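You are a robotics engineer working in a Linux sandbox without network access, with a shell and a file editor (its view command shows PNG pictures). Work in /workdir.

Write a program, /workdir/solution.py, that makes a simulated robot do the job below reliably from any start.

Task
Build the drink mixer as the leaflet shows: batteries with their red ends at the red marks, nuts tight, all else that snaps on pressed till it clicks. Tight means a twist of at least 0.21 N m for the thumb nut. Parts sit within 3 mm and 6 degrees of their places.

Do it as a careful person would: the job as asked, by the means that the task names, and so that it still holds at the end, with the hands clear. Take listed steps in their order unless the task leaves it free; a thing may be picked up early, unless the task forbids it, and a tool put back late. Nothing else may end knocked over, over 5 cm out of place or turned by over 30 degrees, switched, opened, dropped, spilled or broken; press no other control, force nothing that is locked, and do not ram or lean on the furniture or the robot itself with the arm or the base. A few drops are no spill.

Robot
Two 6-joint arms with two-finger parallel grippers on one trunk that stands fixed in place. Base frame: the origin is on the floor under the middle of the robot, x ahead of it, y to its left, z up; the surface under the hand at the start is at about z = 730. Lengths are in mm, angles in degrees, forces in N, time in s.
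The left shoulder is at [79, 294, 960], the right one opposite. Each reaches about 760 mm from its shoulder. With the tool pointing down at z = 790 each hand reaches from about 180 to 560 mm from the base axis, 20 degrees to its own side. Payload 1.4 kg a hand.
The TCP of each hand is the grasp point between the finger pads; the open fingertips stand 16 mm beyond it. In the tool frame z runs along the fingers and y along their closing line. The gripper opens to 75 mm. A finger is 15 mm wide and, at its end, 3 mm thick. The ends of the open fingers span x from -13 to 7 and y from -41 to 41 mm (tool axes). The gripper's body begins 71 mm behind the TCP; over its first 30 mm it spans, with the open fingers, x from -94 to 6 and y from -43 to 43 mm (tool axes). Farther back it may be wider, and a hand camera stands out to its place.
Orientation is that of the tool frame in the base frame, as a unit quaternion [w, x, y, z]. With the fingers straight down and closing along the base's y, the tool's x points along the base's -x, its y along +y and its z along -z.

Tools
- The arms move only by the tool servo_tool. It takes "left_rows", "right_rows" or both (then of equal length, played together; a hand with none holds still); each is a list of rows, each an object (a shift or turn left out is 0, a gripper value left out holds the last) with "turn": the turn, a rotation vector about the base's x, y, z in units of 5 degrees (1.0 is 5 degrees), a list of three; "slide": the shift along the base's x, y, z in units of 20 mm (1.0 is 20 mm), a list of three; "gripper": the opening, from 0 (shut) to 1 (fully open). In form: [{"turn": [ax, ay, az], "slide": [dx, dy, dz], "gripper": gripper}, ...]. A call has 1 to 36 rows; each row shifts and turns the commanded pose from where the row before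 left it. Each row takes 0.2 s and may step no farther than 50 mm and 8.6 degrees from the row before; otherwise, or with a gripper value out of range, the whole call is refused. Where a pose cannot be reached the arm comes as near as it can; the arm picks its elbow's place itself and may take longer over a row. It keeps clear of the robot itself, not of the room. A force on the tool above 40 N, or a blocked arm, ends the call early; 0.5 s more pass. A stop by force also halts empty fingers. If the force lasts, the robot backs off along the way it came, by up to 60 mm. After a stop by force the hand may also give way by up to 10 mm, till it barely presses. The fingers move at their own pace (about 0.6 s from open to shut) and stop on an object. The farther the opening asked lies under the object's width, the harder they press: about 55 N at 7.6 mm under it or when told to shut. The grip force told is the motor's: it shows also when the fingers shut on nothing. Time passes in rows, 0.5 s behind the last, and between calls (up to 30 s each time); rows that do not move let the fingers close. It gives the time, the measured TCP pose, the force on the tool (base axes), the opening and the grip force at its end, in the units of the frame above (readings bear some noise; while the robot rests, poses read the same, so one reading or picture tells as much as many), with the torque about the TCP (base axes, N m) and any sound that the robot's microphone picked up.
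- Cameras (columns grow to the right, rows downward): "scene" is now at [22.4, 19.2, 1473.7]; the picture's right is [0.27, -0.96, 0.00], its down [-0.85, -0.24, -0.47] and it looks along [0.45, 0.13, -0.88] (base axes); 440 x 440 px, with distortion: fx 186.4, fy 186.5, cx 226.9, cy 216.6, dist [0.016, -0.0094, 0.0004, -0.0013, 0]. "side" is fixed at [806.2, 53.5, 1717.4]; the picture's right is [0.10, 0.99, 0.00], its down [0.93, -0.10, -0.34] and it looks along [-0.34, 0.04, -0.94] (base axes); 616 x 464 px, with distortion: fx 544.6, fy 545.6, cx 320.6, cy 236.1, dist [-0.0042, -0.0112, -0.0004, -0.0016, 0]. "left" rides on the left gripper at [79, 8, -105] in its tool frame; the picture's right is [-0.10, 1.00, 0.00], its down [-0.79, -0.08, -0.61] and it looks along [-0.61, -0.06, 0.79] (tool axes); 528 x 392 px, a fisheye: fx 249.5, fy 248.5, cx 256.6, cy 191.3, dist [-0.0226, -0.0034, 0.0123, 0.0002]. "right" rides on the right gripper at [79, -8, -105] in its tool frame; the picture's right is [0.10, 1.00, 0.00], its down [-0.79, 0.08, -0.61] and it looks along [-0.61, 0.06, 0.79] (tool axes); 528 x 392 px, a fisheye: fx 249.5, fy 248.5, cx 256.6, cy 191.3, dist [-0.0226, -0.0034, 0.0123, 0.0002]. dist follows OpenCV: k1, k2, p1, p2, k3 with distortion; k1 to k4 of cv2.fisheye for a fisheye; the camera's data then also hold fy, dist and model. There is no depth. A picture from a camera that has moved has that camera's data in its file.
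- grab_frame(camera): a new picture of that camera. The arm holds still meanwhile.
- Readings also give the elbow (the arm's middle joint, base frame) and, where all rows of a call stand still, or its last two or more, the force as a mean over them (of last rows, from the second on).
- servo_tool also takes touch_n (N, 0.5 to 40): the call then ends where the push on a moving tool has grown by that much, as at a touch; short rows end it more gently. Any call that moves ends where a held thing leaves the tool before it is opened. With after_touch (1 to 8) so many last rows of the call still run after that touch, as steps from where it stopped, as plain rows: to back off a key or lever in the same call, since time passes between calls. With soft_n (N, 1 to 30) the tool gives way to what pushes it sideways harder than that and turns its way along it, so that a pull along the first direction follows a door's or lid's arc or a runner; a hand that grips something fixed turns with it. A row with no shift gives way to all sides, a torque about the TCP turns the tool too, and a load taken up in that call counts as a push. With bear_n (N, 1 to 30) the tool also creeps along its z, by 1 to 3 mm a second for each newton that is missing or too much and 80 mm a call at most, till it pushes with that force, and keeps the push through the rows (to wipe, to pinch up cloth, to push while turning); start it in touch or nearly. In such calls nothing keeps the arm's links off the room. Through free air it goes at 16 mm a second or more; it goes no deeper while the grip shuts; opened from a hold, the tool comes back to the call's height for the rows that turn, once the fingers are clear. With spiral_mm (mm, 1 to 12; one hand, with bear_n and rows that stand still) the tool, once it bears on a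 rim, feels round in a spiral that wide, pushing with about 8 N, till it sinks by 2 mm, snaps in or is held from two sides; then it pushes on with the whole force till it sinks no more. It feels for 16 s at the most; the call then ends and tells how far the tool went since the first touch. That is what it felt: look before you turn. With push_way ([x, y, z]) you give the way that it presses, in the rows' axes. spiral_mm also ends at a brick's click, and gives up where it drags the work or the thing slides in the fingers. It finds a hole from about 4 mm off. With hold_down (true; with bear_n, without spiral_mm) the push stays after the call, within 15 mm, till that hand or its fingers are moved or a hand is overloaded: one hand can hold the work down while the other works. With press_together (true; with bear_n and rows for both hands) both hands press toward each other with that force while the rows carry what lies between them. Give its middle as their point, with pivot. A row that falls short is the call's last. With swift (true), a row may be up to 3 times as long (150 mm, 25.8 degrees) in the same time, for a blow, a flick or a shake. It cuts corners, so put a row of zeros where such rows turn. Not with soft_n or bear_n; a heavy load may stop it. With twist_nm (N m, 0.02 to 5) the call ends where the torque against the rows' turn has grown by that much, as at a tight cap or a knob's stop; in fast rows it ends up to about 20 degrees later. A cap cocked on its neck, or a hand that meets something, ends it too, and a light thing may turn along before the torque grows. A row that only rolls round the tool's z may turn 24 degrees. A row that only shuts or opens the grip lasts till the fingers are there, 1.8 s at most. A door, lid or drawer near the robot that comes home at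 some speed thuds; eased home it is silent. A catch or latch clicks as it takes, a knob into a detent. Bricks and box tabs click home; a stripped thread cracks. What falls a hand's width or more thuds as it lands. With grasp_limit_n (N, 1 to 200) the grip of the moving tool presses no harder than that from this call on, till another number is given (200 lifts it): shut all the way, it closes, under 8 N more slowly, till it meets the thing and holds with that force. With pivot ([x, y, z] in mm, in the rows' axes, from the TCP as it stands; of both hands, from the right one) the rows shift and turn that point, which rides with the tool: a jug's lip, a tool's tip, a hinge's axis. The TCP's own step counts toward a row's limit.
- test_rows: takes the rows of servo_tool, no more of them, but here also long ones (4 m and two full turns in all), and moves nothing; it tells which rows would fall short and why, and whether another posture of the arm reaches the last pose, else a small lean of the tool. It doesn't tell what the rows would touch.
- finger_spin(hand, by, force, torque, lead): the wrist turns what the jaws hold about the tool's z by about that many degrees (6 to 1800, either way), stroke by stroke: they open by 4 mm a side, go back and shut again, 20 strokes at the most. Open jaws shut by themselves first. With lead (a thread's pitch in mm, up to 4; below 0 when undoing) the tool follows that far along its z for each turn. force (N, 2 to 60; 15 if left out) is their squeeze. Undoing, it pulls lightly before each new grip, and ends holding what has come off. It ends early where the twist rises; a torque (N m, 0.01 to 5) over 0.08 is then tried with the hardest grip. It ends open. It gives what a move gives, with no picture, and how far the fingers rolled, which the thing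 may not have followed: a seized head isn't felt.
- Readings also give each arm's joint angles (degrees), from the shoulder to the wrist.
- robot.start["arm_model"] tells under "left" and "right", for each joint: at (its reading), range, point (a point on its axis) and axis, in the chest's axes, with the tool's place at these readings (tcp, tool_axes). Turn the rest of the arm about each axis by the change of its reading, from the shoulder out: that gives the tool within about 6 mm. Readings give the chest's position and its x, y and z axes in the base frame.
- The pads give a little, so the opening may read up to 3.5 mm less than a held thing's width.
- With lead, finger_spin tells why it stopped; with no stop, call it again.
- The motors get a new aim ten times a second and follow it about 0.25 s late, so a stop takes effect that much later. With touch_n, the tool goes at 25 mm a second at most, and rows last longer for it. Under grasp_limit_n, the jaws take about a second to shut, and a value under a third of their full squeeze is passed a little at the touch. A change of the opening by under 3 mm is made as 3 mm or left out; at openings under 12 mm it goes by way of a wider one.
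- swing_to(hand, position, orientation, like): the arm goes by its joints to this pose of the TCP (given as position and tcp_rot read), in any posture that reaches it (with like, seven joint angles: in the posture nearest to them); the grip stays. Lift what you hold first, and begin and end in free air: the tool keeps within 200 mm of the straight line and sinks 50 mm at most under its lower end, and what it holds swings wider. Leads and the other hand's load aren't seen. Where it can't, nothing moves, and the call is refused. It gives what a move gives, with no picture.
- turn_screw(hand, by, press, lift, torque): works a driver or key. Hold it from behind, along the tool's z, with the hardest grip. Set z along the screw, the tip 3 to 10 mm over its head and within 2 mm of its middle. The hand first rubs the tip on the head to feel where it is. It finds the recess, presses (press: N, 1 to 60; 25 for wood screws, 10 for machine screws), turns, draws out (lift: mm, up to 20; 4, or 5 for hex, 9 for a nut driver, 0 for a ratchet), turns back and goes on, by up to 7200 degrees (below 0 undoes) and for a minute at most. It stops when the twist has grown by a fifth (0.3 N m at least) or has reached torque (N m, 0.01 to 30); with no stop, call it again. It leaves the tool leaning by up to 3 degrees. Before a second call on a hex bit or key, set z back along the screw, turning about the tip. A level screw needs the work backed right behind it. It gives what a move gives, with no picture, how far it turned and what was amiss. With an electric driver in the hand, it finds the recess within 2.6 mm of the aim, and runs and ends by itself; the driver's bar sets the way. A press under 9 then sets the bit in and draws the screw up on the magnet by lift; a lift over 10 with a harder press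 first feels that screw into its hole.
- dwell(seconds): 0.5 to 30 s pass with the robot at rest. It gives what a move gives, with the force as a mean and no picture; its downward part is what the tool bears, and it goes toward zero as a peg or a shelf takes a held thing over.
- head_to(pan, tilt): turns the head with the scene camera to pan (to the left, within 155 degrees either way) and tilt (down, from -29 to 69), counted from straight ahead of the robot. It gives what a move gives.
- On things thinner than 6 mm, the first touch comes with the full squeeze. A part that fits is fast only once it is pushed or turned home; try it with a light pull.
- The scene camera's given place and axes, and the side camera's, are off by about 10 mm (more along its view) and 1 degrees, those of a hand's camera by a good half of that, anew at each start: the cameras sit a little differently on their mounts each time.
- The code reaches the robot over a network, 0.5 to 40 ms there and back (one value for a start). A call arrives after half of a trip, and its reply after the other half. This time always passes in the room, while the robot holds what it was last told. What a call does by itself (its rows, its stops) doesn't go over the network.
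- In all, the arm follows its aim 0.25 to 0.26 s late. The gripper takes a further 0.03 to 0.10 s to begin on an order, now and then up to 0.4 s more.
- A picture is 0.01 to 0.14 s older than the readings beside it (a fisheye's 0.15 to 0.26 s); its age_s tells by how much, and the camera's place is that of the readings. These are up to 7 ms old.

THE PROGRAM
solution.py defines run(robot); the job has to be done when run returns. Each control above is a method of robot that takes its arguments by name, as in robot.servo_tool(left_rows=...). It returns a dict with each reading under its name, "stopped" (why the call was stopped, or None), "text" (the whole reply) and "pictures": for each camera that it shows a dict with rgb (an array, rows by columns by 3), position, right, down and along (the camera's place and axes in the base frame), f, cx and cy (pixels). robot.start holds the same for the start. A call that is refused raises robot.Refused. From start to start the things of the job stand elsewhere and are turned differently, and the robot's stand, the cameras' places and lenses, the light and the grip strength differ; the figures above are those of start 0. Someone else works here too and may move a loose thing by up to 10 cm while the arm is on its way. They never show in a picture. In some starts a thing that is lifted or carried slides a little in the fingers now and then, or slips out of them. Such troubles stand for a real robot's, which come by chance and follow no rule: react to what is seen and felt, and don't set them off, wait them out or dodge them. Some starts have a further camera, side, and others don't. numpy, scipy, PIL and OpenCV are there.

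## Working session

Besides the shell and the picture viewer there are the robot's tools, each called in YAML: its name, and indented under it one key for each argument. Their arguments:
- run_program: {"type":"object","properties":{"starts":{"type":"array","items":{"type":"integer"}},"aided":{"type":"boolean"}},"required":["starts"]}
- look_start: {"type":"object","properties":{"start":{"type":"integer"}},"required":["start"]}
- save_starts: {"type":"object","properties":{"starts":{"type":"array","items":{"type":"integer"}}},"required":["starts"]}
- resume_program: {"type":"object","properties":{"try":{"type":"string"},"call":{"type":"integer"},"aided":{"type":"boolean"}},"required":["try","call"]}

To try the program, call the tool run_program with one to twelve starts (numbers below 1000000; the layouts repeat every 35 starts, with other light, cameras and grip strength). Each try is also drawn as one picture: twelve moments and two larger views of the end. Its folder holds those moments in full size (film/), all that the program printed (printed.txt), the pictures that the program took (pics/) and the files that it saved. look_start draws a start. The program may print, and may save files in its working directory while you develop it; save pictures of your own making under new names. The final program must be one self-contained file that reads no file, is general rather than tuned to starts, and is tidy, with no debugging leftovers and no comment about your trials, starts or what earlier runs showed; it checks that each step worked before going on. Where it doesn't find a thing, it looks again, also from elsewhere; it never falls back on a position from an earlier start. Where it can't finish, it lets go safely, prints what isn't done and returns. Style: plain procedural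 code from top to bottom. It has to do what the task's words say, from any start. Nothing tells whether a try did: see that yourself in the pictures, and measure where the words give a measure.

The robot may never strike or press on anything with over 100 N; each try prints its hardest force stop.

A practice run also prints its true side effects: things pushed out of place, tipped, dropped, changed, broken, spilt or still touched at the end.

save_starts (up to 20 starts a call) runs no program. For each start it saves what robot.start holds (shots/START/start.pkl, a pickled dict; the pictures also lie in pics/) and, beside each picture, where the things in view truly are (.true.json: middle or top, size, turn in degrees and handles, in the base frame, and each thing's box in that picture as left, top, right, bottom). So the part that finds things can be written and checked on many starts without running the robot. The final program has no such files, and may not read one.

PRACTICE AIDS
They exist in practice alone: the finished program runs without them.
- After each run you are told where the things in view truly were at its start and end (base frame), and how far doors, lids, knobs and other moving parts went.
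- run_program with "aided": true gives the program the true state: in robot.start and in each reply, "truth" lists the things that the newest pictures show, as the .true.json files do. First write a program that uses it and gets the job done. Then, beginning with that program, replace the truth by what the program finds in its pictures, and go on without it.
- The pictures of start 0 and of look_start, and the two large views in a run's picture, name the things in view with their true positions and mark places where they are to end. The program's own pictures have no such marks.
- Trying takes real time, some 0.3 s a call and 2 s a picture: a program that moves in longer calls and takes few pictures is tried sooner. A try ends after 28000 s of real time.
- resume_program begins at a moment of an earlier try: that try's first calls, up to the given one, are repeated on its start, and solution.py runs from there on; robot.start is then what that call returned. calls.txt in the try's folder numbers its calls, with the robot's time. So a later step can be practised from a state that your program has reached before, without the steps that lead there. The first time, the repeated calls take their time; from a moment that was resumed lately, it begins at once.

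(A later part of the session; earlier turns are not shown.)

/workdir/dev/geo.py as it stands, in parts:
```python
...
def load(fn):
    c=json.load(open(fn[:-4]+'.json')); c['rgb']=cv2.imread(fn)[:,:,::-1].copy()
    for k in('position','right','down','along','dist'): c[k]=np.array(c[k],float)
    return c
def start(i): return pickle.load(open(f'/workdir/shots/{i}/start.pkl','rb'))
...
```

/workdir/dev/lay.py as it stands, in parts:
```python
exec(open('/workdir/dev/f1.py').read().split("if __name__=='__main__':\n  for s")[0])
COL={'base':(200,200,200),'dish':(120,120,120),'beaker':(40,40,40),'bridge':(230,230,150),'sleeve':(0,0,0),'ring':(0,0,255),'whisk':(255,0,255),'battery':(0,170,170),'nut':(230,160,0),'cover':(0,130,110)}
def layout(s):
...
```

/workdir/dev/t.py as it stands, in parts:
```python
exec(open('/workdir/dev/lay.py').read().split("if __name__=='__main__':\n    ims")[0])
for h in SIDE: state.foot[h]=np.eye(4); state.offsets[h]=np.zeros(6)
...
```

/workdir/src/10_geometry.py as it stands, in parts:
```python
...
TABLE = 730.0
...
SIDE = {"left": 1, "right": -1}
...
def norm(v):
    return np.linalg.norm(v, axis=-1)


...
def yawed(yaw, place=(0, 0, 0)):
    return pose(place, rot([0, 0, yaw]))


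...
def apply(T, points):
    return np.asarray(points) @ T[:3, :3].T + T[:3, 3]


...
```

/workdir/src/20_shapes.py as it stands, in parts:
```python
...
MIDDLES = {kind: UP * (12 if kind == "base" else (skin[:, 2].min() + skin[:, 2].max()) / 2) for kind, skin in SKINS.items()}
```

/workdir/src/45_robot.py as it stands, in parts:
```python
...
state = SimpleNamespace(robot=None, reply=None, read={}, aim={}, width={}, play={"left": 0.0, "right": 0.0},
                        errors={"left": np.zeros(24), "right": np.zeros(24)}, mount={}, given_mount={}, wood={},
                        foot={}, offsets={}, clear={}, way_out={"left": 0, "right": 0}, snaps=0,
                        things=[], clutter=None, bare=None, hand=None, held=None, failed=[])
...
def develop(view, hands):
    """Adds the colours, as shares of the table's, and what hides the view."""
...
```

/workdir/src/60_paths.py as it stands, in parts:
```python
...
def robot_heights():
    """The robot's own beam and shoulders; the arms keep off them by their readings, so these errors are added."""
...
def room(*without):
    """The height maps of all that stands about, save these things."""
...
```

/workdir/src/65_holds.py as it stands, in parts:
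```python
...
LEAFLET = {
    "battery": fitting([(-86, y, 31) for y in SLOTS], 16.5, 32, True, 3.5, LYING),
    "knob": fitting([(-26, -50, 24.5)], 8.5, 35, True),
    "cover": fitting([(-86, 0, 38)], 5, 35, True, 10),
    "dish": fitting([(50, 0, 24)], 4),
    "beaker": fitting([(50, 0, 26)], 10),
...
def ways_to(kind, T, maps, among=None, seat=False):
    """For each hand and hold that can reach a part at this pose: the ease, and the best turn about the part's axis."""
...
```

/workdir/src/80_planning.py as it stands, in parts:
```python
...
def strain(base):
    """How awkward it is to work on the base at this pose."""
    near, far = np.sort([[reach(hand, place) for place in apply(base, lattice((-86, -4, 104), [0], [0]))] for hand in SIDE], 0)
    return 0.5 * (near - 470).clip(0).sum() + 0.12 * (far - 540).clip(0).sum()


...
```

run_program:
  starts: [24,25,26,27,28,29,30,31,32,33,34]

```text
start 24: the program ran to its end; ended at 74 s after 54 calls; force stops 0; side effects: none; picture: runs/028_start24/film.png
truly, at the start (base frame, mm): mixer base middle [500.0, -84.0, 815.0], turned -97.0 degrees; drip dish middle [546.0, 192.0, 736.0], turned 0.0 degrees; steel beaker middle [568.0, 105.0, 775.0], turned 3.0 degrees; motor bridge middle [301.0, -225.0, 736.0], turned -48.0 degrees; post sleeve middle [425.0, -397.0, 795.0], turned -90.0 degrees; buffer ring middle [434.0, -356.0, 734.0], turned 27.0 degrees; post sleeve middle [475.0, -397.0, 795.0], turned -90.0 degrees; buffer ring middle [377.0, -328.0, 734.0], turned -28.0 degrees; whisk middle [310.0, -425.0, 786.0], turned 98.0 degrees; mixer battery middle [477.0, 260.0, 737.0], turned -130.0 degrees; mixer battery middle [482.0, 188.0, 737.0], turned 68.0 degrees; mixer battery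 middle [360.0, 144.0, 737.0], turned 71.0 degrees; mixer battery middle [250.0, -42.0, 737.0], turned 125.0 degrees; thumb nut middle [463.0, -263.0, 737.0], turned -28.0 degrees; thumb nut middle [579.0, -335.0, 737.0], turned -155.0 degrees; battery cover middle [226.0, 107.0, 740.0], turned 26.0 degrees
truly, at the end (base frame, mm): mixer base middle [500.0, -84.0, 815.0], turned -97.0 degrees; drip dish middle [546.0, 192.0, 736.0], turned 0.0 degrees; steel beaker middle [568.0, 105.0, 775.0], turned 3.0 degrees; motor bridge middle [301.0, -225.0, 736.0], turned -48.0 degrees; post sleeve middle [425.0, -397.0, 795.0], turned -90.0 degrees; buffer ring middle [434.0, -356.0, 734.0], turned 27.0 degrees; post sleeve middle [475.0, -397.0, 795.0], turned -90.0 degrees; buffer ring middle [377.0, -328.0, 734.0], turned -28.0 degrees; whisk middle [310.0, -425.0, 786.0], turned 98.0 degrees; mixer battery middle [477.0, 260.0, 737.0], turned -130.0 degrees; mixer battery middle [482.0, 188.0, 737.0], turned 68.0 degrees; mixer battery middle [360.0, 144.0, 737.0], turned 71.0 degrees; mixer battery middle [250.0, -42.0, 737.0], turned 125.0 degrees; thumb nut middle [463.0, -263.0, 737.0], turned -28.0 degrees; thumb nut middle [579.0, -335.0, 737.0], turned -155.0 degrees; battery cover middle [226.0, 107.0, 740.0], turned 26.0 degrees
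stopped for a look

start 25: the program ran to its end; ended at 72 s after 54 calls; force stops 0; side effects: none; picture: runs/028_start25/film.png
truly, at the start (base frame, mm): mixer base middle [503.0, 47.0, 815.0], turned -97.0 degrees; drip dish middle [369.0, 382.0, 736.0], turned -74.0 degrees; steel beaker middle [559.0, 336.0, 775.0], turned 3.0 degrees; motor bridge middle [276.0, -53.0, 736.0], turned 95.0 degrees; post sleeve middle [425.0, -247.0, 795.0], turned -90.0 degrees; buffer ring middle [351.0, 233.0, 734.0], turned -39.0 degrees; post sleeve middle [475.0, -247.0, 795.0], turned -90.0 degrees; buffer ring middle [300.0, -154.0, 734.0], turned 174.0 degrees; whisk middle [631.0, -164.0, 786.0], turned -179.0 degrees; mixer battery middle [482.0, 385.0, 737.0], turned 164.0 degrees; mixer battery middle [370.0, 132.0, 737.0], turned 132.0 degrees; mixer battery middle [295.0, 159.0, 737.0], turned 167.0 degrees; mixer battery middle [361.0, -93.0, 737.0], turned -148.0 degrees; thumb nut middle [298.0, -231.0, 737.0], turned 123.0 degrees; thumb nut middle [422.0, -137.0, 737.0], turned 27.0 degrees; battery cover middle [259.0, 258.0, 740.0], turned 3.0 degrees
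truly, at the end (base frame, mm): mixer base middle [503.0, 47.0, 815.0], turned -97.0 degrees; drip dish middle [369.0, 382.0, 736.0], turned -74.0 degrees; steel beaker middle [559.0, 336.0, 775.0], turned 3.0 degrees; motor bridge middle [276.0, -53.0, 736.0], turned 95.0 degrees; post sleeve middle [425.0, -247.0, 795.0], turned -90.0 degrees; buffer ring middle [351.0, 233.0, 734.0], turned -39.0 degrees; post sleeve middle [475.0, -247.0, 795.0], turned -90.0 degrees; buffer ring middle [300.0, -154.0, 734.0], turned 174.0 degrees; whisk middle [631.0, -164.0, 786.0], turned -179.0 degrees; mixer battery middle [482.0, 385.0, 737.0], turned 164.0 degrees; mixer battery middle [370.0, 132.0, 737.0], turned 132.0 degrees; mixer battery middle [295.0, 159.0, 737.0], turned 167.0 degrees; mixer battery middle [361.0, -93.0, 737.0], turned -148.0 degrees; thumb nut middle [298.0, -231.0, 737.0], turned 123.0 degrees; thumb nut middle [422.0, -137.0, 737.0], turned 27.0 degrees; battery cover middle [259.0, 258.0, 740.0], turned 3.0 degrees
stopped for a look

start 26: the program ran to its end; ended at 72 s after 54 calls; force stops 0; side effects: none; picture: runs/028_start26/film.png
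truly, at the start (base frame, mm): mixer base middle [525.0, -84.0, 815.0], turned -89.0 degrees; drip dish middle [519.0, 240.0, 736.0], turned 152.0 degrees; steel beaker middle [637.0, 203.0, 775.0], turned 91.0 degrees; motor bridge middle [531.0, -301.0, 736.0], turned 33.0 degrees; post sleeve middle [475.0, -397.0, 795.0], turned -90.0 degrees; buffer ring middle [426.0, 229.0, 734.0], turned -101.0 degrees; post sleeve middle [525.0, -397.0, 795.0], turned -90.0 degrees; buffer ring middle [647.0, 38.0, 734.0], turned -53.0 degrees; whisk middle [409.0, -392.0, 786.0], turned 95.0 degrees; mixer battery middle [344.0, 103.0, 737.0], turned -135.0 degrees; mixer battery middle [293.0, 200.0, 737.0], turned 48.0 degrees; mixer battery middle [393.0, -31.0, 737.0], turned 83.0 degrees; mixer battery middle [549.0, 160.0, 737.0], turned 135.0 degrees; thumb nut middle [262.0, -200.0, 737.0], turned 53.0 degrees; thumb nut middle [304.0, -295.0, 737.0], turned 23.0 degrees; battery cover middle [275.0, -38.0, 740.0], turned 33.0 degrees
truly, at the end (base frame, mm): mixer base middle [525.0, -84.0, 815.0], turned -89.0 degrees; drip dish middle [519.0, 240.0, 736.0], turned 152.0 degrees; steel beaker middle [637.0, 203.0, 775.0], turned 91.0 degrees; motor bridge middle [531.0, -301.0, 736.0], turned 33.0 degrees; post sleeve middle [475.0, -397.0, 795.0], turned -90.0 degrees; buffer ring middle [426.0, 229.0, 734.0], turned -101.0 degrees; post sleeve middle [525.0, -397.0, 795.0], turned -90.0 degrees; buffer ring middle [647.0, 38.0, 734.0], turned -53.0 degrees; whisk middle [409.0, -392.0, 786.0], turned 95.0 degrees; mixer battery middle [344.0, 103.0, 737.0], turned -135.0 degrees; mixer battery middle [293.0, 200.0, 737.0], turned 48.0 degrees; mixer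 battery middle [393.0, -31.0, 737.0], turned 83.0 degrees; mixer battery middle [549.0, 160.0, 737.0], turned 135.0 degrees; thumb nut middle [262.0, -200.0, 737.0], turned 53.0 degrees; thumb nut middle [304.0, -295.0, 737.0], turned 23.0 degrees; battery cover middle [275.0, -38.0, 740.0], turned 33.0 degrees
stopped for a look

start 27: the program ran to its end; ended at 71 s after 54 calls; force stops 0; side effects: none; picture: runs/028_start27/film.png
truly, at the start (base frame, mm): mixer base middle [540.0, 240.0, 815.0], turned -50.0 degrees; drip dish middle [404.0, 511.0, 736.0], turned -176.0 degrees; steel beaker middle [429.0, 404.0, 775.0], turned -49.0 degrees; motor bridge middle [569.0, -11.0, 736.0], turned 39.0 degrees; post sleeve middle [723.0, -51.0, 795.0], turned -45.0 degrees; buffer ring middle [461.0, 21.0, 734.0], turned 18.0 degrees; post sleeve middle [758.0, -15.0, 795.0], turned -45.0 degrees; buffer ring middle [393.0, 171.0, 734.0], turned -104.0 degrees; whisk middle [396.0, 65.0, 786.0], turned 73.0 degrees; mixer battery middle [357.0, 259.0, 740.0], turned 138.0 degrees; mixer battery middle [266.0, 242.0, 737.0], turned -115.0 degrees; mixer battery middle [455.0, 106.0, 737.0], turned 54.0 degrees; mixer battery middle [396.0, 358.0, 741.0], turned -48.0 degrees; thumb nut middle [440.0, -77.0, 737.0], turned -151.0 degrees; thumb nut middle [661.0, -45.0, 737.0], turned -84.0 degrees; battery cover middle [238.0, 349.0, 740.0], turned -48.0 degrees
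truly, at the end (base frame, mm): mixer base middle [540.0, 240.0, 815.0], turned -50.0 degrees; drip dish middle [404.0, 511.0, 736.0], turned -176.0 degrees; steel beaker middle [429.0, 404.0, 775.0], turned -49.0 degrees; motor bridge middle [569.0, -11.0, 736.0], turned 39.0 degrees; post sleeve middle [723.0, -51.0, 795.0], turned -45.0 degrees; buffer ring middle [461.0, 21.0, 734.0], turned 18.0 degrees; post sleeve middle [758.0, -15.0, 795.0], turned -45.0 degrees; buffer ring middle [393.0, 171.0, 734.0], turned -104.0 degrees; whisk middle [396.0, 65.0, 786.0], turned 73.0 degrees; mixer battery middle [357.0, 259.0, 740.0], turned 138.0 degrees; mixer battery middle [266.0, 242.0, 737.0], turned -115.0 degrees; mixer battery middle [455.0, 106.0, 737.0], turned 54.0 degrees; mixer battery middle [396.0, 358.0, 741.0], turned -48.0 degrees; thumb nut middle [440.0, -77.0, 737.0], turned -151.0 degrees; thumb nut middle [661.0, -45.0, 737.0], turned -84.0 degrees; battery cover middle [238.0, 349.0, 740.0], turned -48.0 degrees
stopped for a look

start 28: the program ran to its end; ended at 72 s after 54 calls; force stops 0; side effects: none; picture: runs/028_start28/film.png
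truly, at the start (base frame, mm): mixer base middle [540.0, 28.0, 815.0], turned -90.0 degrees; drip dish middle [594.0, 324.0, 736.0], turned -179.0 degrees; steel beaker middle [638.0, 233.0, 775.0], turned 91.0 degrees; motor bridge middle [471.0, -151.0, 736.0], turned 1.0 degrees; post sleeve middle [475.0, -297.0, 795.0], turned -90.0 degrees; buffer ring middle [669.0, -134.0, 734.0], turned -20.0 degrees; post sleeve middle [525.0, -297.0, 795.0], turned -90.0 degrees; buffer ring middle [664.0, 144.0, 734.0], turned -67.0 degrees; whisk middle [645.0, -53.0, 743.0], turned -167.0 degrees; mixer battery middle [312.0, 302.0, 737.0], turned 95.0 degrees; mixer battery middle [426.0, 36.0, 737.0], turned 87.0 degrees; mixer battery middle [406.0, -86.0, 737.0], turned 32.0 degrees; mixer battery middle [395.0, 278.0, 737.0], turned 174.0 degrees; thumb nut middle [357.0, -171.0, 737.0], turned -2.0 degrees; thumb nut middle [558.0, -238.0, 737.0], turned -115.0 degrees; battery cover middle [283.0, 90.0, 740.0], turned -93.0 degrees
truly, at the end (base frame, mm): mixer base middle [540.0, 28.0, 815.0], turned -90.0 degrees; drip dish middle [594.0, 324.0, 736.0], turned -179.0 degrees; steel beaker middle [638.0, 233.0, 775.0], turned 91.0 degrees; motor bridge middle [471.0, -151.0, 736.0], turned 1.0 degrees; post sleeve middle [475.0, -297.0, 795.0], turned -90.0 degrees; buffer ring middle [669.0, -134.0, 734.0], turned -20.0 degrees; post sleeve middle [525.0, -297.0, 795.0], turned -90.0 degrees; buffer ring middle [664.0, 144.0, 734.0], turned -67.0 degrees; whisk middle [645.0, -53.0, 743.0], turned -167.0 degrees; mixer battery middle [312.0, 302.0, 737.0], turned 95.0 degrees; mixer battery middle [426.0, 36.0, 737.0], turned 87.0 degrees; mixer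 battery middle [406.0, -86.0, 737.0], turned 32.0 degrees; mixer battery middle [395.0, 278.0, 737.0], turned 174.0 degrees; thumb nut middle [357.0, -171.0, 737.0], turned -2.0 degrees; thumb nut middle [558.0, -238.0, 737.0], turned -115.0 degrees; battery cover middle [283.0, 90.0, 740.0], turned -93.0 degrees
stopped for a look

start 29: the program ran to its end; ended at 72 s after 54 calls; force stops 0; side effects: none; picture: runs/028_start29/film.png
truly, at the start (base frame, mm): mixer base middle [536.0, 69.0, 815.0], turned -89.0 degrees; drip dish middle [641.0, 287.0, 736.0], turned -145.0 degrees; steel beaker middle [408.0, 131.0, 775.0], turned 90.0 degrees; motor bridge middle [340.0, -29.0, 736.0], turned -2.0 degrees; post sleeve middle [475.0, -247.0, 795.0], turned -90.0 degrees; buffer ring middle [385.0, 286.0, 734.0], turned -7.0 degrees; post sleeve middle [525.0, -247.0, 795.0], turned -90.0 degrees; buffer ring middle [456.0, -93.0, 734.0], turned -114.0 degrees; whisk middle [732.0, -193.0, 786.0], turned 161.0 degrees; mixer battery middle [315.0, 212.0, 737.0], turned 162.0 degrees; mixer battery middle [313.0, 45.0, 737.0], turned -169.0 degrees; mixer battery middle [501.0, 268.0, 741.0], turned 90.0 degrees; mixer battery middle [542.0, 365.0, 737.0], turned 131.0 degrees; thumb nut middle [301.0, -185.0, 737.0], turned -87.0 degrees; thumb nut middle [369.0, -228.0, 737.0], turned 17.0 degrees; battery cover middle [403.0, 391.0, 740.0], turned -101.0 degrees
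truly, at the end (base frame, mm): mixer base middle [536.0, 69.0, 815.0], turned -89.0 degrees; drip dish middle [641.0, 287.0, 736.0], turned -145.0 degrees; steel beaker middle [408.0, 131.0, 775.0], turned 90.0 degrees; motor bridge middle [340.0, -29.0, 736.0], turned -2.0 degrees; post sleeve middle [475.0, -247.0, 795.0], turned -90.0 degrees; buffer ring middle [385.0, 286.0, 734.0], turned -7.0 degrees; post sleeve middle [525.0, -247.0, 795.0], turned -90.0 degrees; buffer ring middle [456.0, -93.0, 734.0], turned -114.0 degrees; whisk middle [732.0, -193.0, 786.0], turned 161.0 degrees; mixer battery middle [315.0, 212.0, 737.0], turned 162.0 degrees; mixer battery middle [313.0, 45.0, 737.0], turned -169.0 degrees; mixer battery middle [501.0, 268.0, 741.0], turned 90.0 degrees; mixer battery middle [542.0, 365.0, 737.0], turned 131.0 degrees; thumb nut middle [301.0, -185.0, 737.0], turned -87.0 degrees; thumb nut middle [369.0, -228.0, 737.0], turned 17.0 degrees; battery cover middle [403.0, 391.0, 740.0], turned -101.0 degrees
stopped for a look

start 30: the program ran to its end; ended at 74 s after 54 calls; force stops 0; side effects: none; picture: runs/028_start30/film.png
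truly, at the start (base frame, mm): mixer base middle [501.0, -70.0, 815.0], turned -91.0 degrees; drip dish middle [541.0, 205.0, 736.0], turned 48.0 degrees; steel beaker middle [542.0, 113.0, 775.0], turned -97.0 degrees; motor bridge middle [435.0, -255.0, 736.0], turned 0.0 degrees; post sleeve middle [425.0, -397.0, 795.0], turned -90.0 degrees; buffer ring middle [548.0, -285.0, 734.0], turned -171.0 degrees; post sleeve middle [475.0, -397.0, 795.0], turned -90.0 degrees; buffer ring middle [247.0, -91.0, 734.0], turned 11.0 degrees; whisk middle [363.0, -198.0, 786.0], turned -73.0 degrees; mixer battery middle [381.0, -28.0, 737.0], turned -84.0 degrees; mixer battery middle [235.0, 10.0, 737.0], turned -49.0 degrees; mixer battery middle [355.0, -138.0, 737.0], turned -168.0 degrees; mixer battery middle [604.0, 17.0, 737.0], turned -92.0 degrees; thumb nut middle [236.0, -279.0, 737.0], turned -72.0 degrees; thumb nut middle [536.0, -340.0, 737.0], turned -59.0 degrees; battery cover middle [267.0, 210.0, 740.0], turned -89.0 degrees
truly, at the end (base frame, mm): mixer base middle [501.0, -70.0, 815.0], turned -91.0 degrees; drip dish middle [541.0, 205.0, 736.0], turned 48.0 degrees; steel beaker middle [542.0, 113.0, 775.0], turned -97.0 degrees; motor bridge middle [435.0, -255.0, 736.0], turned 0.0 degrees; post sleeve middle [425.0, -397.0, 795.0], turned -90.0 degrees; buffer ring middle [548.0, -285.0, 734.0], turned -171.0 degrees; post sleeve middle [475.0, -397.0, 795.0], turned -90.0 degrees; buffer ring middle [247.0, -91.0, 734.0], turned 11.0 degrees; whisk middle [363.0, -198.0, 786.0], turned -73.0 degrees; mixer battery middle [381.0, -28.0, 737.0], turned -84.0 degrees; mixer battery middle [235.0, 10.0, 737.0], turned -49.0 degrees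; mixer battery middle [355.0, -138.0, 737.0], turned -168.0 degrees; mixer battery middle [604.0, 17.0, 737.0], turned -92.0 degrees; thumb nut middle [236.0, -279.0, 737.0], turned -72.0 degrees; thumb nut middle [536.0, -340.0, 737.0], turned -59.0 degrees; battery cover middle [267.0, 210.0, 740.0], turned -89.0 degrees
stopped for a look

start 31: the program ran to its end; ended at 73 s after 54 calls; force stops 0; side effects: none; picture: runs/028_start31/film.png
truly, at the start (base frame, mm): mixer base middle [540.0, 78.0, 815.0], turned -90.0 degrees; drip dish middle [601.0, 339.0, 736.0], turned 84.0 degrees; steel beaker middle [355.0, 154.0, 775.0], turned 70.0 degrees; motor bridge middle [345.0, -80.0, 736.0], turned -40.0 degrees; post sleeve middle [475.0, -247.0, 795.0], turned -90.0 degrees; buffer ring middle [429.0, 146.0, 734.0], turned -56.0 degrees; post sleeve middle [525.0, -247.0, 795.0], turned -90.0 degrees; buffer ring middle [648.0, 110.0, 734.0], turned -166.0 degrees; whisk middle [604.0, -109.0, 786.0], turned 142.0 degrees; mixer battery middle [392.0, 22.0, 737.0], turned 87.0 degrees; mixer battery middle [654.0, 203.0, 737.0], turned 62.0 degrees; mixer battery middle [312.0, 24.0, 737.0], turned 171.0 degrees; mixer battery middle [337.0, 244.0, 737.0], turned -29.0 degrees; thumb nut middle [322.0, -254.0, 737.0], turned -175.0 degrees; thumb nut middle [522.0, -142.0, 737.0], turned -85.0 degrees; battery cover middle [413.0, 382.0, 740.0], turned -78.0 degrees
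truly, at the end (base frame, mm): mixer base middle [540.0, 78.0, 815.0], turned -90.0 degrees; drip dish middle [601.0, 339.0, 736.0], turned 84.0 degrees; steel beaker middle [355.0, 154.0, 775.0], turned 70.0 degrees; motor bridge middle [345.0, -80.0, 736.0], turned -40.0 degrees; post sleeve middle [475.0, -247.0, 795.0], turned -90.0 degrees; buffer ring middle [429.0, 146.0, 734.0], turned -56.0 degrees; post sleeve middle [525.0, -247.0, 795.0], turned -90.0 degrees; buffer ring middle [648.0, 110.0, 734.0], turned -166.0 degrees; whisk middle [604.0, -109.0, 786.0], turned 142.0 degrees; mixer battery middle [392.0, 22.0, 737.0], turned 87.0 degrees; mixer battery middle [654.0, 203.0, 737.0], turned 62.0 degrees; mixer battery middle [312.0, 24.0, 737.0], turned 171.0 degrees; mixer battery middle [337.0, 244.0, 737.0], turned -29.0 degrees; thumb nut middle [322.0, -254.0, 737.0], turned -175.0 degrees; thumb nut middle [522.0, -142.0, 737.0], turned -85.0 degrees; battery cover middle [413.0, 382.0, 740.0], turned -78.0 degrees
stopped for a look

start 32: the program ran to its end; ended at 73 s after 54 calls; force stops 0; side effects: none; picture: runs/028_start32/film.png
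truly, at the start (base frame, mm): mixer base middle [510.0, -64.0, 815.0], turned -101.0 degrees; drip dish middle [554.0, 231.0, 736.0], turned -103.0 degrees; steel beaker middle [549.0, 124.0, 775.0], turned -85.0 degrees; motor bridge middle [253.0, -382.0, 736.0], turned -31.0 degrees; post sleeve middle [425.0, -397.0, 795.0], turned -90.0 degrees; buffer ring middle [261.0, -145.0, 734.0], turned -139.0 degrees; post sleeve middle [475.0, -397.0, 795.0], turned -90.0 degrees; buffer ring middle [323.0, -46.0, 734.0], turned 123.0 degrees; whisk middle [287.0, -197.0, 786.0], turned 55.0 degrees; mixer battery middle [334.0, 85.0, 737.0], turned 17.0 degrees; mixer battery middle [346.0, -103.0, 737.0], turned 10.0 degrees; mixer battery middle [244.0, -64.0, 737.0], turned 166.0 degrees; mixer battery middle [649.0, 224.0, 737.0], turned 26.0 degrees; thumb nut middle [417.0, -288.0, 737.0], turned 27.0 degrees; thumb nut middle [440.0, -340.0, 737.0], turned -71.0 degrees; battery cover middle [440.0, 202.0, 740.0], turned 89.0 degrees
truly, at the end (base frame, mm): mixer base middle [510.0, -64.0, 815.0], turned -101.0 degrees; drip dish middle [554.0, 231.0, 736.0], turned -103.0 degrees; steel beaker middle [549.0, 124.0, 775.0], turned -85.0 degrees; motor bridge middle [253.0, -382.0, 736.0], turned -31.0 degrees; post sleeve middle [425.0, -397.0, 795.0], turned -90.0 degrees; buffer ring middle [261.0, -145.0, 734.0], turned -139.0 degrees; post sleeve middle [475.0, -397.0, 795.0], turned -90.0 degrees; buffer ring middle [323.0, -46.0, 734.0], turned 123.0 degrees; whisk middle [287.0, -197.0, 786.0], turned 55.0 degrees; mixer battery middle [334.0, 85.0, 737.0], turned 17.0 degrees; mixer battery middle [346.0, -103.0, 737.0], turned 10.0 degrees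; mixer battery middle [244.0, -64.0, 737.0], turned 166.0 degrees; mixer battery middle [649.0, 224.0, 737.0], turned 26.0 degrees; thumb nut middle [417.0, -288.0, 737.0], turned 27.0 degrees; thumb nut middle [440.0, -340.0, 737.0], turned -71.0 degrees; battery cover middle [440.0, 202.0, 740.0], turned 89.0 degrees
stopped for a look

start 33: the program ran to its end; ended at 73 s after 54 calls; force stops 0; side effects: none; picture: runs/028_start33/film.png
truly, at the start (base frame, mm): mixer base middle [530.0, 133.0, 815.0], turned -94.0 degrees; drip dish middle [641.0, 389.0, 736.0], turned -9.0 degrees; steel beaker middle [328.0, 271.0, 775.0], turned -94.0 degrees; motor bridge middle [473.0, -57.0, 736.0], turned -5.0 degrees; post sleeve middle [425.0, -197.0, 795.0], turned -90.0 degrees; buffer ring middle [298.0, 51.0, 734.0], turned 119.0 degrees; post sleeve middle [475.0, -197.0, 795.0], turned -90.0 degrees; buffer ring middle [594.0, -49.0, 734.0], turned 83.0 degrees; whisk middle [556.0, -197.0, 786.0], turned 106.0 degrees; mixer battery middle [403.0, 227.0, 737.0], turned -5.0 degrees; mixer battery middle [384.0, 402.0, 737.0], turned -153.0 degrees; mixer battery middle [367.0, 69.0, 737.0], turned -133.0 degrees; mixer battery middle [504.0, 385.0, 737.0], turned 15.0 degrees; thumb nut middle [292.0, -159.0, 737.0], turned -54.0 degrees; thumb nut middle [517.0, -122.0, 737.0], turned -169.0 degrees; battery cover middle [221.0, 395.0, 740.0], turned 101.0 degrees
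truly, at the end (base frame, mm): mixer base middle [530.0, 133.0, 815.0], turned -94.0 degrees; drip dish middle [641.0, 389.0, 736.0], turned -9.0 degrees; steel beaker middle [328.0, 271.0, 775.0], turned -94.0 degrees; motor bridge middle [473.0, -57.0, 736.0], turned -5.0 degrees; post sleeve middle [425.0, -197.0, 795.0], turned -90.0 degrees; buffer ring middle [298.0, 51.0, 734.0], turned 119.0 degrees; post sleeve middle [475.0, -197.0, 795.0], turned -90.0 degrees; buffer ring middle [594.0, -49.0, 734.0], turned 83.0 degrees; whisk middle [556.0, -197.0, 786.0], turned 106.0 degrees; mixer battery middle [403.0, 227.0, 737.0], turned -5.0 degrees; mixer battery middle [384.0, 402.0, 737.0], turned -153.0 degrees; mixer battery middle [367.0, 69.0, 737.0], turned -133.0 degrees; mixer battery middle [504.0, 385.0, 737.0], turned 15.0 degrees; thumb nut middle [292.0, -159.0, 737.0], turned -54.0 degrees; thumb nut middle [517.0, -122.0, 737.0], turned -169.0 degrees; battery cover middle [221.0, 395.0, 740.0], turned 101.0 degrees
stopped for a look

start 34: the program ran to its end; ended at 72 s after 54 calls; force stops 0; side effects: none; picture: runs/028_start34/film.png
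truly, at the start (base frame, mm): mixer base middle [490.0, -72.0, 815.0], turned -90.0 degrees; drip dish middle [546.0, 196.0, 736.0], turned -56.0 degrees; steel beaker middle [555.0, 107.0, 775.0], turned -92.0 degrees; motor bridge middle [527.0, -281.0, 736.0], turned 5.0 degrees; post sleeve middle [425.0, -397.0, 795.0], turned -90.0 degrees; buffer ring middle [362.0, -337.0, 734.0], turned -101.0 degrees; post sleeve middle [475.0, -397.0, 795.0], turned -90.0 degrees; buffer ring middle [333.0, -45.0, 734.0], turned -166.0 degrees; whisk middle [411.0, -265.0, 786.0], turned -123.0 degrees; mixer battery middle [333.0, -203.0, 737.0], turned 88.0 degrees; mixer battery middle [609.0, -68.0, 737.0], turned -120.0 degrees; mixer battery middle [200.0, -13.0, 737.0], turned 126.0 degrees; mixer battery middle [251.0, -95.0, 737.0], turned -12.0 degrees; thumb nut middle [311.0, -384.0, 737.0], turned -148.0 degrees; thumb nut middle [473.0, -352.0, 737.0], turned 154.0 degrees; battery cover middle [273.0, 172.0, 740.0], turned 94.0 degrees
truly, at the end (base frame, mm): mixer base middle [490.0, -72.0, 815.0], turned -90.0 degrees; drip dish middle [546.0, 196.0, 736.0], turned -56.0 degrees; steel beaker middle [555.0, 107.0, 775.0], turned -92.0 degrees; motor bridge middle [527.0, -281.0, 736.0], turned 5.0 degrees; post sleeve middle [425.0, -397.0, 795.0], turned -90.0 degrees; buffer ring middle [362.0, -337.0, 734.0], turned -101.0 degrees; post sleeve middle [475.0, -397.0, 795.0], turned -90.0 degrees; buffer ring middle [333.0, -45.0, 734.0], turned -166.0 degrees; whisk middle [411.0, -265.0, 786.0], turned -123.0 degrees; mixer battery middle [333.0, -203.0, 737.0], turned 88.0 degrees; mixer battery middle [609.0, -68.0, 737.0], turned -120.0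 degrees; mixer battery middle [200.0, -13.0, 737.0], turned 126.0 degrees; mixer battery middle [251.0, -95.0, 737.0], turned -12.0 degrees; thumb nut middle [311.0, -384.0, 737.0], turned -148.0 degrees; thumb nut middle [473.0, -352.0, 737.0], turned 154.0 degrees; battery cover middle [273.0, 172.0, 740.0], turned 94.0 degrees
stopped for a look
```

```bash
cd /workdir
cat > dev/sc.py <<'E'
exec(open('/workdir/dev/lay.py').read().split("if __name__=='__main__':\n    ims")[0])
def srun(s): return '%03d_start%d'%(26+s//12,s)
def load_survey(s): vars(state).update(pickle.load(open('/workdir/runs/%s/ck/0054.pkl'%srun(s),'rb')))
def survey_views(s):
    return [develop(v,v['hands']) for v in pickle.load(open('/workdir/runs/%s/ck/views0054.pkl'%srun(s),'rb'))]
def report(s):
    L=layout(s); mid=lambda t:apply(t['T'],MIDDLES[t['kind']])
    pairs=[];miss=[]
    for t in L:
        c=[(norm(mid(o)[:2]-mid(t)[:2]),o) for o in state.things if o['kind']==t['kind']]
        if c and min(c,key=lambda x:x[0])[0]<25: pairs.append((t,min(c,key=lambda x:x[0])[1]))
        else: miss.append((t['kind'],mid(t).round()[:2].tolist()))
    false=[(o['kind'],mid(o).round()[:2].tolist(),round(o['score'],2)) for o in state.things if o['kind'] in COL and not any(o is p[1] for p in pairs)]
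    ex={k:[(*mid(o)[:2].astype(int).tolist(),round(float(o['score']),2)) for o in state.things if o['kind']==k] for k in('knob','motor','cap','tray')}
    low=[(o['kind'],round(float(o['score']),2)) for t,o in pairs if o['score']<.42]
    print(s,'e%.0f'%max(norm(mid(t)[:2]-mid(o)[:2]) for t,o in pairs),*(['MISS',miss] if miss else []),*(['FALSE',false] if false else []),low or '',*[k[0]+':'+(' '.join(map(str,v[0])) if v else 'NONE') for k,v in ex.items()])
if __name__=='__main__':
    for s in range(35): load_survey(s); report(s)
E
python3 dev/sc.py
```

```text
0 e22 MISS [('base', [625.0, 100.0]), ('dish', [648.0, 399.0]), ('beaker', [649.0, 299.0]), ('bridge', [746.0, -124.0]), ('ring', [423.0, 442.0]), ('ring', [518.0, 232.0]), ('battery', [332.0, 343.0]), ('battery', [537.0, 368.0]), ('battery', [405.0, 291.0]), ('cover', [530.0, 413.0])] FALSE [('base', [611.0, 124.0], np.float64(0.43)), ('cover', [503.0, 434.0], np.float64(0.54)), ('bridge', [741.0, -95.0], np.float64(0.64)), ('beaker', [629.0, 324.0], np.float64(0.5)), ('dish', [621.0, 424.0], np.float64(0.5)), ('battery', [383.0, 305.0], np.float64(0.56)), ('battery', [512.0, 388.0], np.float64(0.47)), ('battery', [307.0, 354.0], np.float64(0.44)), ('ring', [498.0, 251.0], np.float64(0.59)), ('ring', [394.0, 458.0], np.float64(0.54))]  k:456 248 0.52 m:419 6 0.37 c:359 151 0.4 t:508 337 0.47
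1 e12  k:577 -224 0.52 m:704 -287 0.58 c:580 -360 0.49 t:441 166 0.51
2 e17 [('beaker', 0.42)] k:328 -60 0.56 m:438 -247 0.53 c:350 -263 0.54 t:426 179 0.52
3 e9  k:289 69 0.59 m:322 -404 0.65 c:568 -323 0.52 t:426 114 0.59
4 e19  k:682 0 0.54 m:384 -85 0.51 c:766 -278 0.5 t:520 227 0.42
5 e11  k:361 256 0.61 m:669 -139 0.71 c:670 -308 0.53 t:522 221 0.63
6 e24  k:521 181 0.58 m:665 -481 0.67 c:591 -319 0.52 t:470 59 0.58
7 e16  k:618 223 0.6 m:594 -167 0.53 c:285 -137 0.47 t:435 319 0.55
8 e10 MISS [('battery', [419.0, 318.0])]  k:317 192 0.48 m:640 -255 0.7 c:492 -103 0.52 t:432 312 0.5
9 e9  k:345 15 0.59 m:535 -448 0.51 c:298 -129 0.54 t:430 117 0.62
10 e11  k:405 120 0.55 m:642 -302 0.72 c:504 -154 0.58 t:473 271 0.59
11 e18  k:330 49 0.5 m:518 -242 0.52 c:636 -236 0.44 t:425 208 0.5
12 e8 MISS [('battery', [386.0, 238.0])]  k:355 -38 0.58 m:568 -227 0.63 c:441 -197 0.53 t:428 216 0.59
13 e8  k:415 339 0.56 m:717 -264 0.68 c:432 -303 0.5 t:531 214 0.55
14 e9  k:344 -254 0.58 m:513 -257 0.63 c:391 -68 0.53 t:436 120 0.58
15 e5  k:437 -108 0.54 m:309 -89 0.47 c:586 -155 0.5 t:430 271 0.5
16 e10  k:703 174 0.57 m:726 -356 0.67 c:649 -264 0.51 t:528 113 0.54
17 e21  k:354 163 0.5 m:654 -203 0.68 c:339 -305 0.49 t:477 128 0.57
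18 e9  k:589 150 0.61 m:262 -191 0.56 c:582 -339 0.5 t:434 223 0.64
19 e12 MISS [('battery', [501.0, 340.0]), ('battery', [534.0, 313.0])] [('sleeve', 0.33)] k:557 431 0.56 m:320 -21 0.49 c:533 -106 0.46 t:481 310 0.47
20 e6  k:341 47 0.54 m:607 -186 0.66 c:581 -82 0.57 t:476 368 0.59
21 e8 [('nut', 0.4)] k:388 110 0.59 m:281 -293 0.54 c:633 -367 0.52 t:437 214 0.52
22 e22 MISS [('battery', [533.0, 268.0])] FALSE [('battery', [385.0, 360.0], np.float64(0.28))]  k:NONE m:606 -196 0.64 c:522 0 0.56 t:495 258 0.59
23 e24 MISS [('base', [540.0, 178.0]), ('dish', [595.0, 466.0]), ('beaker', [621.0, 363.0]), ('bridge', [495.0, -3.0]), ('ring', [532.0, -99.0]), ('sleeve', [525.0, -147.0]), ('whisk', [618.0, 1.0]), ('cover', [486.0, 477.0])] FALSE [('base', [546.0, 151.0], np.float64(0.49)), ('cover', [507.0, 453.0], np.float64(0.59)), ('bridge', [493.0, -28.0], np.float64(0.57)), ('beaker', [638.0, 333.0], np.float64(0.56)), ('sleeve', [515.0, -172.0], np.float64(0.36)), ('dish', [614.0, 436.0], np.float64(0.49)), ('whisk', [616.0, -30.0], np.float64(0.49)), ('ring', [523.0, -126.0], np.float64(0.57))] [('battery', 0.31), ('nut', 0.37)] k:648 87 0.54 m:419 -100 0.41 c:317 27 0.35 t:497 343 0.5
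24 e10  k:399 205 0.57 m:541 -263 0.61 c:692 -311 0.53 t:433 121 0.52
25 e15  k:259 78 0.62 m:509 -159 0.57 c:620 -298 0.53 t:440 258 0.62
26 e13  k:359 -168 0.58 m:698 -359 0.72 c:635 -453 0.51 t:490 112 0.55
27 e11 MISS [('battery', [396.0, 358.0])]  k:297 110 0.59 m:692 15 0.61 c:771 123 0.52 t:360 314 0.44
28 e18 MISS [('whisk', [645.0, -53.0])]  k:433 125 0.55 m:642 -238 0.62 c:327 -54 0.51 t:492 205 0.56
29 e24 MISS [('dish', [641.0, 287.0]), ('sleeve', [525.0, -247.0]), ('whisk', [732.0, -193.0])] FALSE [('sleeve', [542.0, -228.0], np.float64(0.51)), ('dish', [637.0, 312.0], np.float64(0.48)), ('whisk', [747.0, -166.0], np.float64(0.58))]  k:389 83 0.57 m:520 -139 0.58 c:623 -286 0.53 t:478 286 0.5
30 e8  k:282 -38 0.56 m:370 -332 0.55 c:657 -461 0.52 t:430 113 0.52
31 e6  k:422 89 0.58 m:427 -190 0.61 c:593 -188 0.54 t:476 269 0.61
32 e4  k:347 -188 0.55 m:598 -433 0.65 c:566 -285 0.56 t:428 117 0.52
33 e25  k:228 135 0.6 m:391 168 0.61 c:277 -17 0.58 t:418 331 0.53
34 e9  k:303 3 0.49 m:266 -179 0.47 c:672 -338 0.53 t:428 113 0.47
```

```bash
cd /workdir && python3 - <<'E'
import cv2,numpy as np
ims=[]
for s,cam in((22,'side'),(28,'side')):
    import os
    f='shots/%d/pics/000_%s.png'%(s,cam)
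    if not os.path.exists(f): f=f.replace('side','scene')
    a=cv2.imread(f); ims.append(cv2.resize(a,(int(a.shape[1]*700/a.shape[0]),700),interpolation=cv2.INTER_CUBIC))
cv2.imwrite('v/a.png',np.hstack(ims))
E
```

```text
(no output)
```

View /workdir/v/a.png

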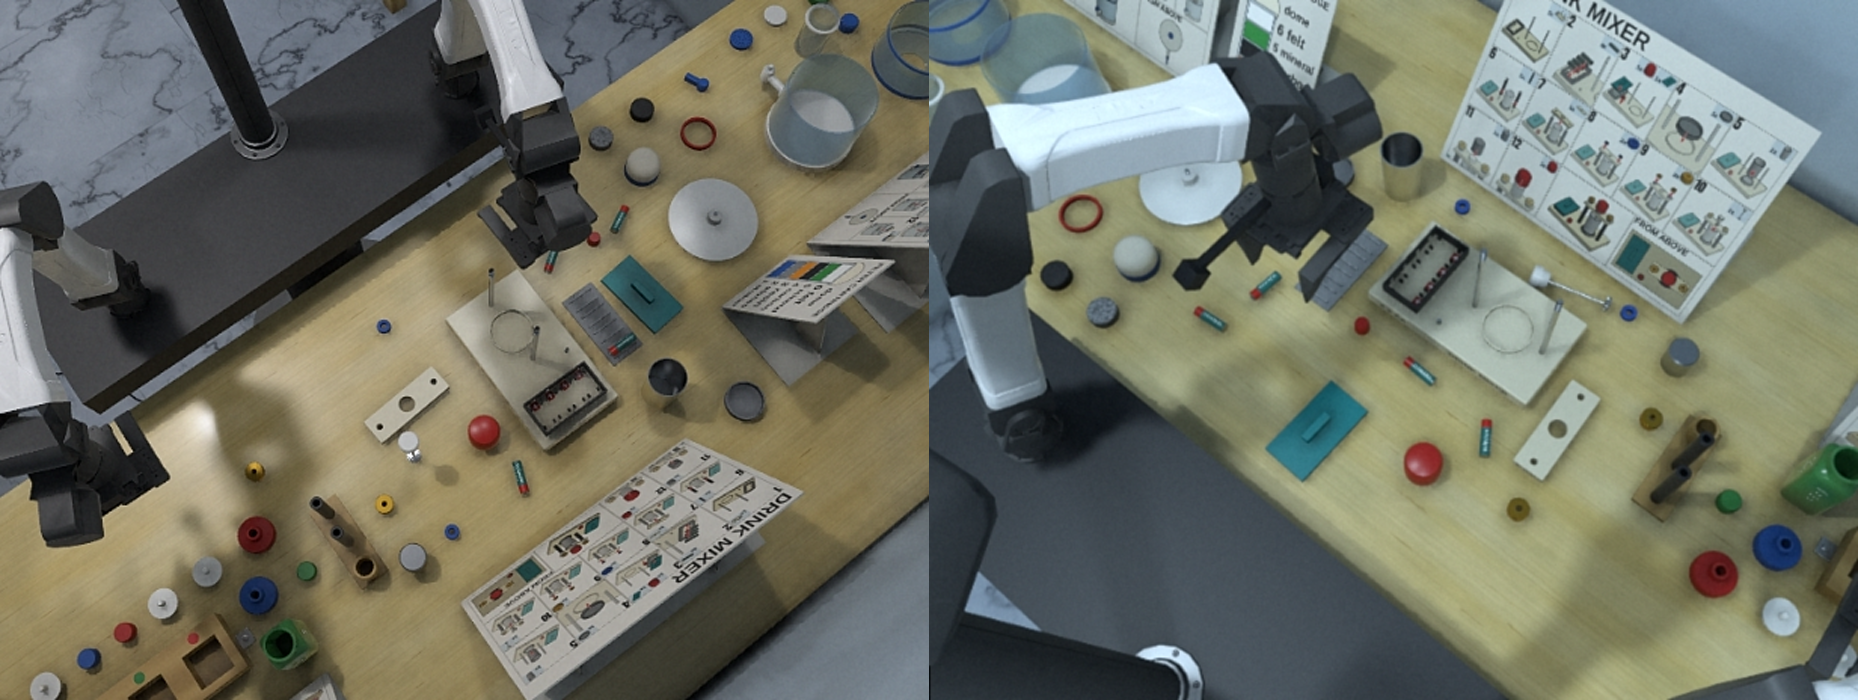

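```bash
cd /workdir && cat > dev/b2.py <<'E'
exec(open('/workdir/dev/lib.py').read())
for h in SIDE: state.foot[h]=np.eye(4); state.offsets[h]=np.zeros(6)
state.clutter=np.maximum(robot_heights(),TABLE)
def seat_eases(T):
    state.things=[{'kind':'base','T':T}]; out={}
    for kind in LEAFLET:
        if kind in('battery','knob','dish','motor'):
            maps=room(); out[kind]=min(max([r[0] for r in ways_to(kind,T@s,maps,seat=True).values()],default=-1) for s in LEAFLET[kind].seats[::3])
        if kind not in('motor','cap'):
            for s in LEAFLET[kind].seats: state.things.append({'kind':kind,'T':T@s,'seat':s})
    return out
yaw=int(sys.argv[1])
for x in range(500,339,-40):
    print(x,*['%d:%s/%d'%(y,','.join('%d'%v for v in seat_eases(yawed(yaw,[x,y,TABLE])).values()),strain(yawed(yaw,[x,y,TABLE]))) for y in range(180,-121,-50)],sep='  ')
E
(python3 dev/b2.py -90 > /tmp/a1 & python3 dev/b2.py -110 > /tmp/a2; wait); cat /tmp/a1; echo; cat /tmp/a2
```

```text
500  180:30,37,30,40/51  130:30,37,30,40/51  80:30,38,30,39/52  30:28,38,30,39/51  -20:27,38,30,40/55  -70:23,38,30,40/57  -120:24,34,30,40/52
460  180:30,37,30,41/29  130:30,38,30,40/26  80:29,38,30,40/18  30:28,38,30,40/10  -20:28,38,30,40/15  -70:28,38,30,40/20  -120:28,37,30,41/23
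420  180:30,37,30,41/23  130:30,38,30,41/13  80:28,38,30,40/5  30:28,38,30,40/1  -20:28,38,30,41/1  -70:29,38,30,41/6  -120:30,38,30,41/12
380  180:30,38,30,42/18  130:30,38,30,41/8  80:28,38,30,41/3  30:28,38,30,41/0  -20:28,38,30,41/0  -70:30,38,30,42/3  -120:30,38,30,42/8
340  180:30,38,30,42/13  130:30,38,30,42/5  80:28,38,30,41/0  30:28,38,30,41/0  -20:29,38,30,42/0  -70:30,38,30,42/1  -120:30,38,30,42/6

500  180:29,34,30,40/39  130:26,34,30,40/40  80:21,36,30,40/51  30:21,37,30,39/53  -20:19,37,30,40/67  -70:21,37,30,40/71  -120:24,36,30,40/64
460  180:30,34,30,41/30  130:30,34,30,40/21  80:30,37,30,40/12  30:30,37,30,40/12  -20:24,37,30,40/25  -70:27,37,30,41/30  -120:28,38,30,41/32
420  180:30,34,30,41/24  130:30,37,30,41/15  80:30,37,30,41/7  30:30,37,30,40/3  -20:30,37,30,41/0  -70:28,38,30,41/11  -120:29,38,30,42/9
380  180:30,35,30,42/19  130:30,37,30,41/9  80:30,37,30,41/4  30:30,37,30,41/0  -20:30,38,30,41/0  -70:30,38,30,42/0  -120:30,38,30,42/6
340  180:30,37,30,42/14  130:30,37,30,42/6  80:30,37,30,41/1  30:30,38,30,41/0  -20:30,38,30,42/0  -70:30,38,30,42/0  -120:30,38,30,42/3
```

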